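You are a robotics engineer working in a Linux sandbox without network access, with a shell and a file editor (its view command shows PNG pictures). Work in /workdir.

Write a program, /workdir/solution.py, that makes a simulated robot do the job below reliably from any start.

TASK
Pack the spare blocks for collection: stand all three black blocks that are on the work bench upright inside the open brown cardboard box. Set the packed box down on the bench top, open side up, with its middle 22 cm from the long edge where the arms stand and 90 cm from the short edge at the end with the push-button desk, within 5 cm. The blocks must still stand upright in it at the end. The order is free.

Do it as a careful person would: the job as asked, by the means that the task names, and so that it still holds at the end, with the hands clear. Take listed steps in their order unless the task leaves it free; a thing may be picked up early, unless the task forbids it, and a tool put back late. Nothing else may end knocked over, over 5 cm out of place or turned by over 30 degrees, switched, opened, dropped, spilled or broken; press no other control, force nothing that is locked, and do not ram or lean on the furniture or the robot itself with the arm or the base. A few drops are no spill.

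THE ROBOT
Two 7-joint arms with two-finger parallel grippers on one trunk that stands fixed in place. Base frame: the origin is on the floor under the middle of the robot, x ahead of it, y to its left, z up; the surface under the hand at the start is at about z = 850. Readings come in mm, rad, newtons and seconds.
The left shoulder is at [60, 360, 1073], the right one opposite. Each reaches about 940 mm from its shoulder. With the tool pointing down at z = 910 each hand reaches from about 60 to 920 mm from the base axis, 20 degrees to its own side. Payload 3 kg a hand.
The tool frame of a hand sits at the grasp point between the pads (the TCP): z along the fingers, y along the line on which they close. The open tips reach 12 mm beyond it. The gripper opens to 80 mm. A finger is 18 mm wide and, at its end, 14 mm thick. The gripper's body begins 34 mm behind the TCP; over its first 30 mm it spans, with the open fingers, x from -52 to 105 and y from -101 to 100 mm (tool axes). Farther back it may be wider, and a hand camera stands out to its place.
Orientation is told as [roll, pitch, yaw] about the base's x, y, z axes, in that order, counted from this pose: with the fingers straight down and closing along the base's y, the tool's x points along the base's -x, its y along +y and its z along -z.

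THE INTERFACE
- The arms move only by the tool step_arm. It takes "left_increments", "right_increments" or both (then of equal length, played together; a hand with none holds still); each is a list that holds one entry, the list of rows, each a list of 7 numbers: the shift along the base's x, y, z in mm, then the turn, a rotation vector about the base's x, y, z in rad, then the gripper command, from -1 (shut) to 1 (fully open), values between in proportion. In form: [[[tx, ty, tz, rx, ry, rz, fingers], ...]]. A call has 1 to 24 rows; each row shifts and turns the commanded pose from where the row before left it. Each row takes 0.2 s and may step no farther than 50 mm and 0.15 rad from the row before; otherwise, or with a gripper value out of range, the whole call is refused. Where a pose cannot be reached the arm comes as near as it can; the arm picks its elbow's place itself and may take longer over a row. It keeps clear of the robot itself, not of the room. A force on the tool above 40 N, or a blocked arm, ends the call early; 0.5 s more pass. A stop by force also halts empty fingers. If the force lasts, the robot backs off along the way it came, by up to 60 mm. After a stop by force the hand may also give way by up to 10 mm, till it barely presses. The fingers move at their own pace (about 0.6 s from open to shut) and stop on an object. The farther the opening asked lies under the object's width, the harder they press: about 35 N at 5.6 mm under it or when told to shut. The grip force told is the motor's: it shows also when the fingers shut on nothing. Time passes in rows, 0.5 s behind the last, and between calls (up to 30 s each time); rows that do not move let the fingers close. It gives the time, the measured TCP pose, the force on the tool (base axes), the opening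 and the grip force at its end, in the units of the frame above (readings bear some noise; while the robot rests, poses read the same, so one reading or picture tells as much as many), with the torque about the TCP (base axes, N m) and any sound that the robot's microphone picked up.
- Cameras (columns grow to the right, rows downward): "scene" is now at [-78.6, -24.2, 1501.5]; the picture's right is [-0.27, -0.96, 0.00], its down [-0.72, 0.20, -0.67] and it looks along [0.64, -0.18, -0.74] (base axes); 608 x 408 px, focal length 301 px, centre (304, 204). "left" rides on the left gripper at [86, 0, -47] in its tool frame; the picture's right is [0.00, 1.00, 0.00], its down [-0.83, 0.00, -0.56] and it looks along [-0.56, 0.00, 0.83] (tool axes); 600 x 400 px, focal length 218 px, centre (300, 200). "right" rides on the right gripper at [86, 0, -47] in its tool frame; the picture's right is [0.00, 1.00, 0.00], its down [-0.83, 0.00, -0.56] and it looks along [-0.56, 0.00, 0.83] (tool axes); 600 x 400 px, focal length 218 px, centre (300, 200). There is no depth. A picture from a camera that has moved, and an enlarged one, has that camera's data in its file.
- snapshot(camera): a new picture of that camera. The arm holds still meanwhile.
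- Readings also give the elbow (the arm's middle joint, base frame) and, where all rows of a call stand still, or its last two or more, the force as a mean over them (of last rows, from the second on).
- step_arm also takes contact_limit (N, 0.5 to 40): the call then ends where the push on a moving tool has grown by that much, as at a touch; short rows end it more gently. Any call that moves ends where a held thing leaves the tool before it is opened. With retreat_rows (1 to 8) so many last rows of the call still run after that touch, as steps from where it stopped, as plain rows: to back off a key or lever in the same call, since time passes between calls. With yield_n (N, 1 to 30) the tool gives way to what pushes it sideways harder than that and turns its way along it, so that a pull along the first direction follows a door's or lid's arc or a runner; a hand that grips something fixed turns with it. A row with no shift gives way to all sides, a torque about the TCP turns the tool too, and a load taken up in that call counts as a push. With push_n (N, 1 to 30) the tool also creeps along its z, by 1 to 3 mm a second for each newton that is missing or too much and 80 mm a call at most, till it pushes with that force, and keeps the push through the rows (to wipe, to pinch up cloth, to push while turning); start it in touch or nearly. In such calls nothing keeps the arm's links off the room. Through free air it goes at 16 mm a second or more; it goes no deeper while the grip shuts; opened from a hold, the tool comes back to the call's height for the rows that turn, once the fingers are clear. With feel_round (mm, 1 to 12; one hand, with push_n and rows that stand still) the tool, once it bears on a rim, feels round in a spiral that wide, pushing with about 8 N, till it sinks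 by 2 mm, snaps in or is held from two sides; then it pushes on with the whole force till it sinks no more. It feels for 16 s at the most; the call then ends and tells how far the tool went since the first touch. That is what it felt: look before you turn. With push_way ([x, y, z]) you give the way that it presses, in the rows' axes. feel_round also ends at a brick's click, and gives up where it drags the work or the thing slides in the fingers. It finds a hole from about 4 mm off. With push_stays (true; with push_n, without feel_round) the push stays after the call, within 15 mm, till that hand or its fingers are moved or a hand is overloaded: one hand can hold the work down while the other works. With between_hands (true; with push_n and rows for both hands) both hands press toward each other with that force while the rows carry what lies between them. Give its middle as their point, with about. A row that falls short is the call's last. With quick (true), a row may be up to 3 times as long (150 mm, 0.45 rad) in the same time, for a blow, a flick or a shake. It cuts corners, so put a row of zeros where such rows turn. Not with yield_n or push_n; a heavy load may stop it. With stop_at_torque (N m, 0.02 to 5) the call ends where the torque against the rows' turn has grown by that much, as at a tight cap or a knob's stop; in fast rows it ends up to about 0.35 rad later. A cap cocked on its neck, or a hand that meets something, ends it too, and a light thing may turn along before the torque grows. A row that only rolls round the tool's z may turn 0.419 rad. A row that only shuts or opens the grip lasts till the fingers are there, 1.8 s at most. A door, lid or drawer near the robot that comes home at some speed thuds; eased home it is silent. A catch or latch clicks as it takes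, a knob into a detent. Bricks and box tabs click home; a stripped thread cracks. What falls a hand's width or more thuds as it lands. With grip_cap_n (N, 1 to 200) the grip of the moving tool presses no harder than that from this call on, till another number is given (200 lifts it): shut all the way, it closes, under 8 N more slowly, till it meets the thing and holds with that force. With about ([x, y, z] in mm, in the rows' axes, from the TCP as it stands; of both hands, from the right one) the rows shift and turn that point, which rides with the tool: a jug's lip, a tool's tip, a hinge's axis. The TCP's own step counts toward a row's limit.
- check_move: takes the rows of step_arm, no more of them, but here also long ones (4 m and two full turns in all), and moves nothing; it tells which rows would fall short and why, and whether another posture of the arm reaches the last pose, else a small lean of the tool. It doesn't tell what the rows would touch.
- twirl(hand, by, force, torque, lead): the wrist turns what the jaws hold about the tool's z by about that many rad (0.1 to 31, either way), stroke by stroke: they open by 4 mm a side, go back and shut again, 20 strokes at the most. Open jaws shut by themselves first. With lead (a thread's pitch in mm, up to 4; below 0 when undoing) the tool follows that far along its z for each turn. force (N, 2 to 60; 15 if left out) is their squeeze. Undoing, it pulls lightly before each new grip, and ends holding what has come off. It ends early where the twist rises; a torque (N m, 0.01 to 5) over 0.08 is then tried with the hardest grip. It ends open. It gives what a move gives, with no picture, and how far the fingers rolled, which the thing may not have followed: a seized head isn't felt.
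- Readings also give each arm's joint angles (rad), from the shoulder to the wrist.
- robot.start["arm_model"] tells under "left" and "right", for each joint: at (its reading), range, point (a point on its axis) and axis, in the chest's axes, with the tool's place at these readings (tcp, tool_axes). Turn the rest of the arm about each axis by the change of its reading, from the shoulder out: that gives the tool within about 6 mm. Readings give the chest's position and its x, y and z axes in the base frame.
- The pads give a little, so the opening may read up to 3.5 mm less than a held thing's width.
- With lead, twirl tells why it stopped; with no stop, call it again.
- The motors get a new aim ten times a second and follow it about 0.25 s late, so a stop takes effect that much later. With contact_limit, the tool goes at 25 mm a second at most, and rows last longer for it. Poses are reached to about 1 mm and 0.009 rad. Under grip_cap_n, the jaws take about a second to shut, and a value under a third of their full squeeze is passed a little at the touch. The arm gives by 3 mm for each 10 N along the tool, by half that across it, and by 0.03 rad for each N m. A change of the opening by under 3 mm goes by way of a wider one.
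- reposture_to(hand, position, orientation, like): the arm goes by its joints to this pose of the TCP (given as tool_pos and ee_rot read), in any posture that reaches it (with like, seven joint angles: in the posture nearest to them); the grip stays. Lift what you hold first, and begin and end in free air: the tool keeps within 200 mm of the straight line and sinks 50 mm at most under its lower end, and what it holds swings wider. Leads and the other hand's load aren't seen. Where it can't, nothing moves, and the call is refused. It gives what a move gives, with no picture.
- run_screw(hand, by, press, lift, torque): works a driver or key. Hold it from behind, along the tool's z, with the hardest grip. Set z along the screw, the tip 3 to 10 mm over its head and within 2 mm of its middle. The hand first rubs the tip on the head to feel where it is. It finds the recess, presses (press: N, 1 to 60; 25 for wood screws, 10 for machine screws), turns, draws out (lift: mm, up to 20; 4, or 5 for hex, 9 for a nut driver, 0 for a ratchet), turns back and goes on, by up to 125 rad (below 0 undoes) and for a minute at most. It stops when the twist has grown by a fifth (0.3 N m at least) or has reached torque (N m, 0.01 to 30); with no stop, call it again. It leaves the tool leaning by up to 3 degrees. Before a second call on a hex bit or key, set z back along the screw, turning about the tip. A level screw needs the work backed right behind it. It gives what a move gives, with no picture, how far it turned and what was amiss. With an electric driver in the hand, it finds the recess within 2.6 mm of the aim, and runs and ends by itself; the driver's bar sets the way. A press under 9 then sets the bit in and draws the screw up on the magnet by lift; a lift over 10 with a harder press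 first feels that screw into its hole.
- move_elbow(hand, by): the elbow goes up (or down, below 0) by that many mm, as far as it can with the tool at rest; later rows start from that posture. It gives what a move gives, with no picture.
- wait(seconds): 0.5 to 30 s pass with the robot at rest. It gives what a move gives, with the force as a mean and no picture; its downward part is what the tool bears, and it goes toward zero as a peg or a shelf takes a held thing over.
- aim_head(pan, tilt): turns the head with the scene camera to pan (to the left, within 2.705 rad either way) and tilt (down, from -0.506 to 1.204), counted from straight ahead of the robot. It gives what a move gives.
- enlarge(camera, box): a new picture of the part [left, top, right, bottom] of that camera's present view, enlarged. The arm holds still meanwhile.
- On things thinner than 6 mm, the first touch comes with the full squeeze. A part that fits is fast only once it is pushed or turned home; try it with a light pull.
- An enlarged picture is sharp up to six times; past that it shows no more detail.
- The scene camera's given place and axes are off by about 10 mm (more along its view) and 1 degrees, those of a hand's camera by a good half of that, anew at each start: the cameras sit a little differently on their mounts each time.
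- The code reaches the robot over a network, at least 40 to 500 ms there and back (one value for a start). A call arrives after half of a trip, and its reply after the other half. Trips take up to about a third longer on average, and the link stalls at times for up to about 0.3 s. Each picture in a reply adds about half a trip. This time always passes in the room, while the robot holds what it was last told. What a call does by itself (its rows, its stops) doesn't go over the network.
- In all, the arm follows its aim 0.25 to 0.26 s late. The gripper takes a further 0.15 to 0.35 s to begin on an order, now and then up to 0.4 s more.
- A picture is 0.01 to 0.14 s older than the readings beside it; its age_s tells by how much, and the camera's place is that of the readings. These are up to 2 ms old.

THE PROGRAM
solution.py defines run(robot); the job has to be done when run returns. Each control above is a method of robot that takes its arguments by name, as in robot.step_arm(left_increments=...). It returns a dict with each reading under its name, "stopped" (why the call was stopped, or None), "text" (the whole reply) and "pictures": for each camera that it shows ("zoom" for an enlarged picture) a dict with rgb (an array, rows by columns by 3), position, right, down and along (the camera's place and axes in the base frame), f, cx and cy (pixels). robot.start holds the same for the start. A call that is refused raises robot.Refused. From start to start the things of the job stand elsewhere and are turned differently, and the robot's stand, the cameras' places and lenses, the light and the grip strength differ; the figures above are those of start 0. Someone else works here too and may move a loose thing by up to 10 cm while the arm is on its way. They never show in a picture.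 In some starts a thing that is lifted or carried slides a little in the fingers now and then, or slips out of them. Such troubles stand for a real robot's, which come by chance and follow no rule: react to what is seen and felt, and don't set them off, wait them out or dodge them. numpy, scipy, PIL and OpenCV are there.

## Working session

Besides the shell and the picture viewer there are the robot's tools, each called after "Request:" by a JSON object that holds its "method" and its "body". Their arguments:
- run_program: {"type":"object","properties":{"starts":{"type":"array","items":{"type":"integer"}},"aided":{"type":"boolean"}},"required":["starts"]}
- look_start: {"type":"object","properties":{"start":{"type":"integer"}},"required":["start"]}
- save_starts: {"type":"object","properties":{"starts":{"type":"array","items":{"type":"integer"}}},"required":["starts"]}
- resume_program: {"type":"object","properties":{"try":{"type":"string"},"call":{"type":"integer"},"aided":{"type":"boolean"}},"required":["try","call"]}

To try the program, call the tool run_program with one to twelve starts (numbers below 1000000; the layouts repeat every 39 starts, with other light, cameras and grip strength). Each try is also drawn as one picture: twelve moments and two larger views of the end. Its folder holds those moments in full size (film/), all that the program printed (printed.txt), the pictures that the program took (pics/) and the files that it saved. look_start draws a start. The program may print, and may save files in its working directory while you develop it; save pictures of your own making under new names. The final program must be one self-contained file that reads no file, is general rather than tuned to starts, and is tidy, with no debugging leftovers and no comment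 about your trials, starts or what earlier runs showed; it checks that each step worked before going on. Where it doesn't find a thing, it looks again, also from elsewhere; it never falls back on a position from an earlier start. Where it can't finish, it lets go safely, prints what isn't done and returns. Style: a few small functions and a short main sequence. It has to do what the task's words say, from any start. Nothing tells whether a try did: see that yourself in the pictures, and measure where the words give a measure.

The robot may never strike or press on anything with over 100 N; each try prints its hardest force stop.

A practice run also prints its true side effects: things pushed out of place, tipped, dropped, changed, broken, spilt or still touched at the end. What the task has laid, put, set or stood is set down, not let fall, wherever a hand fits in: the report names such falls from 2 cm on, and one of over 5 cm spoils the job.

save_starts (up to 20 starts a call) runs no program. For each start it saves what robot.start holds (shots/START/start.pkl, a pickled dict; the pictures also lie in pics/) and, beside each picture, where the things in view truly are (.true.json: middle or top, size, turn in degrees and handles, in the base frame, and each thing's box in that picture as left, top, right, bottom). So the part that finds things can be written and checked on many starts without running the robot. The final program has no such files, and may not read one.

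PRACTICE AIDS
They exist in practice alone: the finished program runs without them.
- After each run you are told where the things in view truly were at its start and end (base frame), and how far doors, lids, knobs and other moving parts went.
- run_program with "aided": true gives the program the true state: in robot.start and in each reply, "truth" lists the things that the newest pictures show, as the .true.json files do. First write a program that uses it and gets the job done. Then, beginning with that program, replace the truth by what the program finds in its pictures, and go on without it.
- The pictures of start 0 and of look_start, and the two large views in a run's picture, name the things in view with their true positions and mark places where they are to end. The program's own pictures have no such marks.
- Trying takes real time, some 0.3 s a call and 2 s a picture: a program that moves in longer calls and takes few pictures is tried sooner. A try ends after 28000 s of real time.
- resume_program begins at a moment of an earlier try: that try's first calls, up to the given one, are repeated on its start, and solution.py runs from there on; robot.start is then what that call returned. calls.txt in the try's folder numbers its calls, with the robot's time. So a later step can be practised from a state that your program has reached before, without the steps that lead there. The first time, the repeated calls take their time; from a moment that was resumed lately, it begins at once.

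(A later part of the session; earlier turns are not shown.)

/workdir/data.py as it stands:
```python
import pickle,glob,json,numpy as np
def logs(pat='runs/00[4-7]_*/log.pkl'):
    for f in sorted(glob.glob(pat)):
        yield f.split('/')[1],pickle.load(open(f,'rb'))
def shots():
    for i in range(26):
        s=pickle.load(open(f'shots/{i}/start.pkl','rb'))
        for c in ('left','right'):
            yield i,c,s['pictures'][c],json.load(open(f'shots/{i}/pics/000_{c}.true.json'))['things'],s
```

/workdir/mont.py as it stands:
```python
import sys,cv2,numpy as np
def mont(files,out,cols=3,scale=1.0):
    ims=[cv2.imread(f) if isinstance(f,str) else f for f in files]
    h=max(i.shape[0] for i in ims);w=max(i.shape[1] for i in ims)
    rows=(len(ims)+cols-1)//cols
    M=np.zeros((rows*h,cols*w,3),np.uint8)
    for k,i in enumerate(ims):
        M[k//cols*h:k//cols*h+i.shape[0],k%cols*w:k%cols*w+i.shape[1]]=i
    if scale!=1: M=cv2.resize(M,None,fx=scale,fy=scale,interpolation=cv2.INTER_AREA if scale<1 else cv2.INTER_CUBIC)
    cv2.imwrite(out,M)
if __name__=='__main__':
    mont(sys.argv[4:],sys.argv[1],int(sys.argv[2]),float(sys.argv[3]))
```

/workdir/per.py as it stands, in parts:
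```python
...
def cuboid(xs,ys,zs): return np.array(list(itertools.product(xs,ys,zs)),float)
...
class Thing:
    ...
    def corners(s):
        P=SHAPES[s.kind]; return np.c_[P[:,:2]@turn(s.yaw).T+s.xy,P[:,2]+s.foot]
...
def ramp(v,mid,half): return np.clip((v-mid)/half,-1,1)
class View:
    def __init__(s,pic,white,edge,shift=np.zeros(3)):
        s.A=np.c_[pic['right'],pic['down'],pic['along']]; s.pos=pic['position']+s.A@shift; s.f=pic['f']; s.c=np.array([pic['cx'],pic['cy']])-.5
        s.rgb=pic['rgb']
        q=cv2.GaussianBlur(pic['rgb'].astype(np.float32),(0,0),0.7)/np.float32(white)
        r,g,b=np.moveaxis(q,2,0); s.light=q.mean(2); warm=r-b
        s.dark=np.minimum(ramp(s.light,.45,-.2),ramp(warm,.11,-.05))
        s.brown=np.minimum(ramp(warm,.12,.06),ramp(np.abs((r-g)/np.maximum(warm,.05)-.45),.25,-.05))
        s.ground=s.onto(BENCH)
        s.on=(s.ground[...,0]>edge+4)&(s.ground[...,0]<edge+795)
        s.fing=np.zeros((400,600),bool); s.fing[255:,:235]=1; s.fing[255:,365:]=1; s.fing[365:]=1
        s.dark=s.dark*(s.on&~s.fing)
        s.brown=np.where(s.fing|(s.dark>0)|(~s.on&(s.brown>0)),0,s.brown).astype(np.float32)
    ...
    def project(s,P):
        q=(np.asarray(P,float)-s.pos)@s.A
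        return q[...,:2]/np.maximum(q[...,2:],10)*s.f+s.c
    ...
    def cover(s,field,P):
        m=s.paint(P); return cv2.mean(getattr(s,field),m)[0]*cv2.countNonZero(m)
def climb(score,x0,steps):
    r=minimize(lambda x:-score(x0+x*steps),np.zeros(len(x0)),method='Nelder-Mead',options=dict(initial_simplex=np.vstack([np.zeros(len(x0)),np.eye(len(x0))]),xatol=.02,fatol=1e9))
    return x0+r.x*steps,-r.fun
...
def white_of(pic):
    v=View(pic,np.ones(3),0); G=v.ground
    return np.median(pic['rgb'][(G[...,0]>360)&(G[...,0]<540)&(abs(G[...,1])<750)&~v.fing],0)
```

View /workdir/v/m.png

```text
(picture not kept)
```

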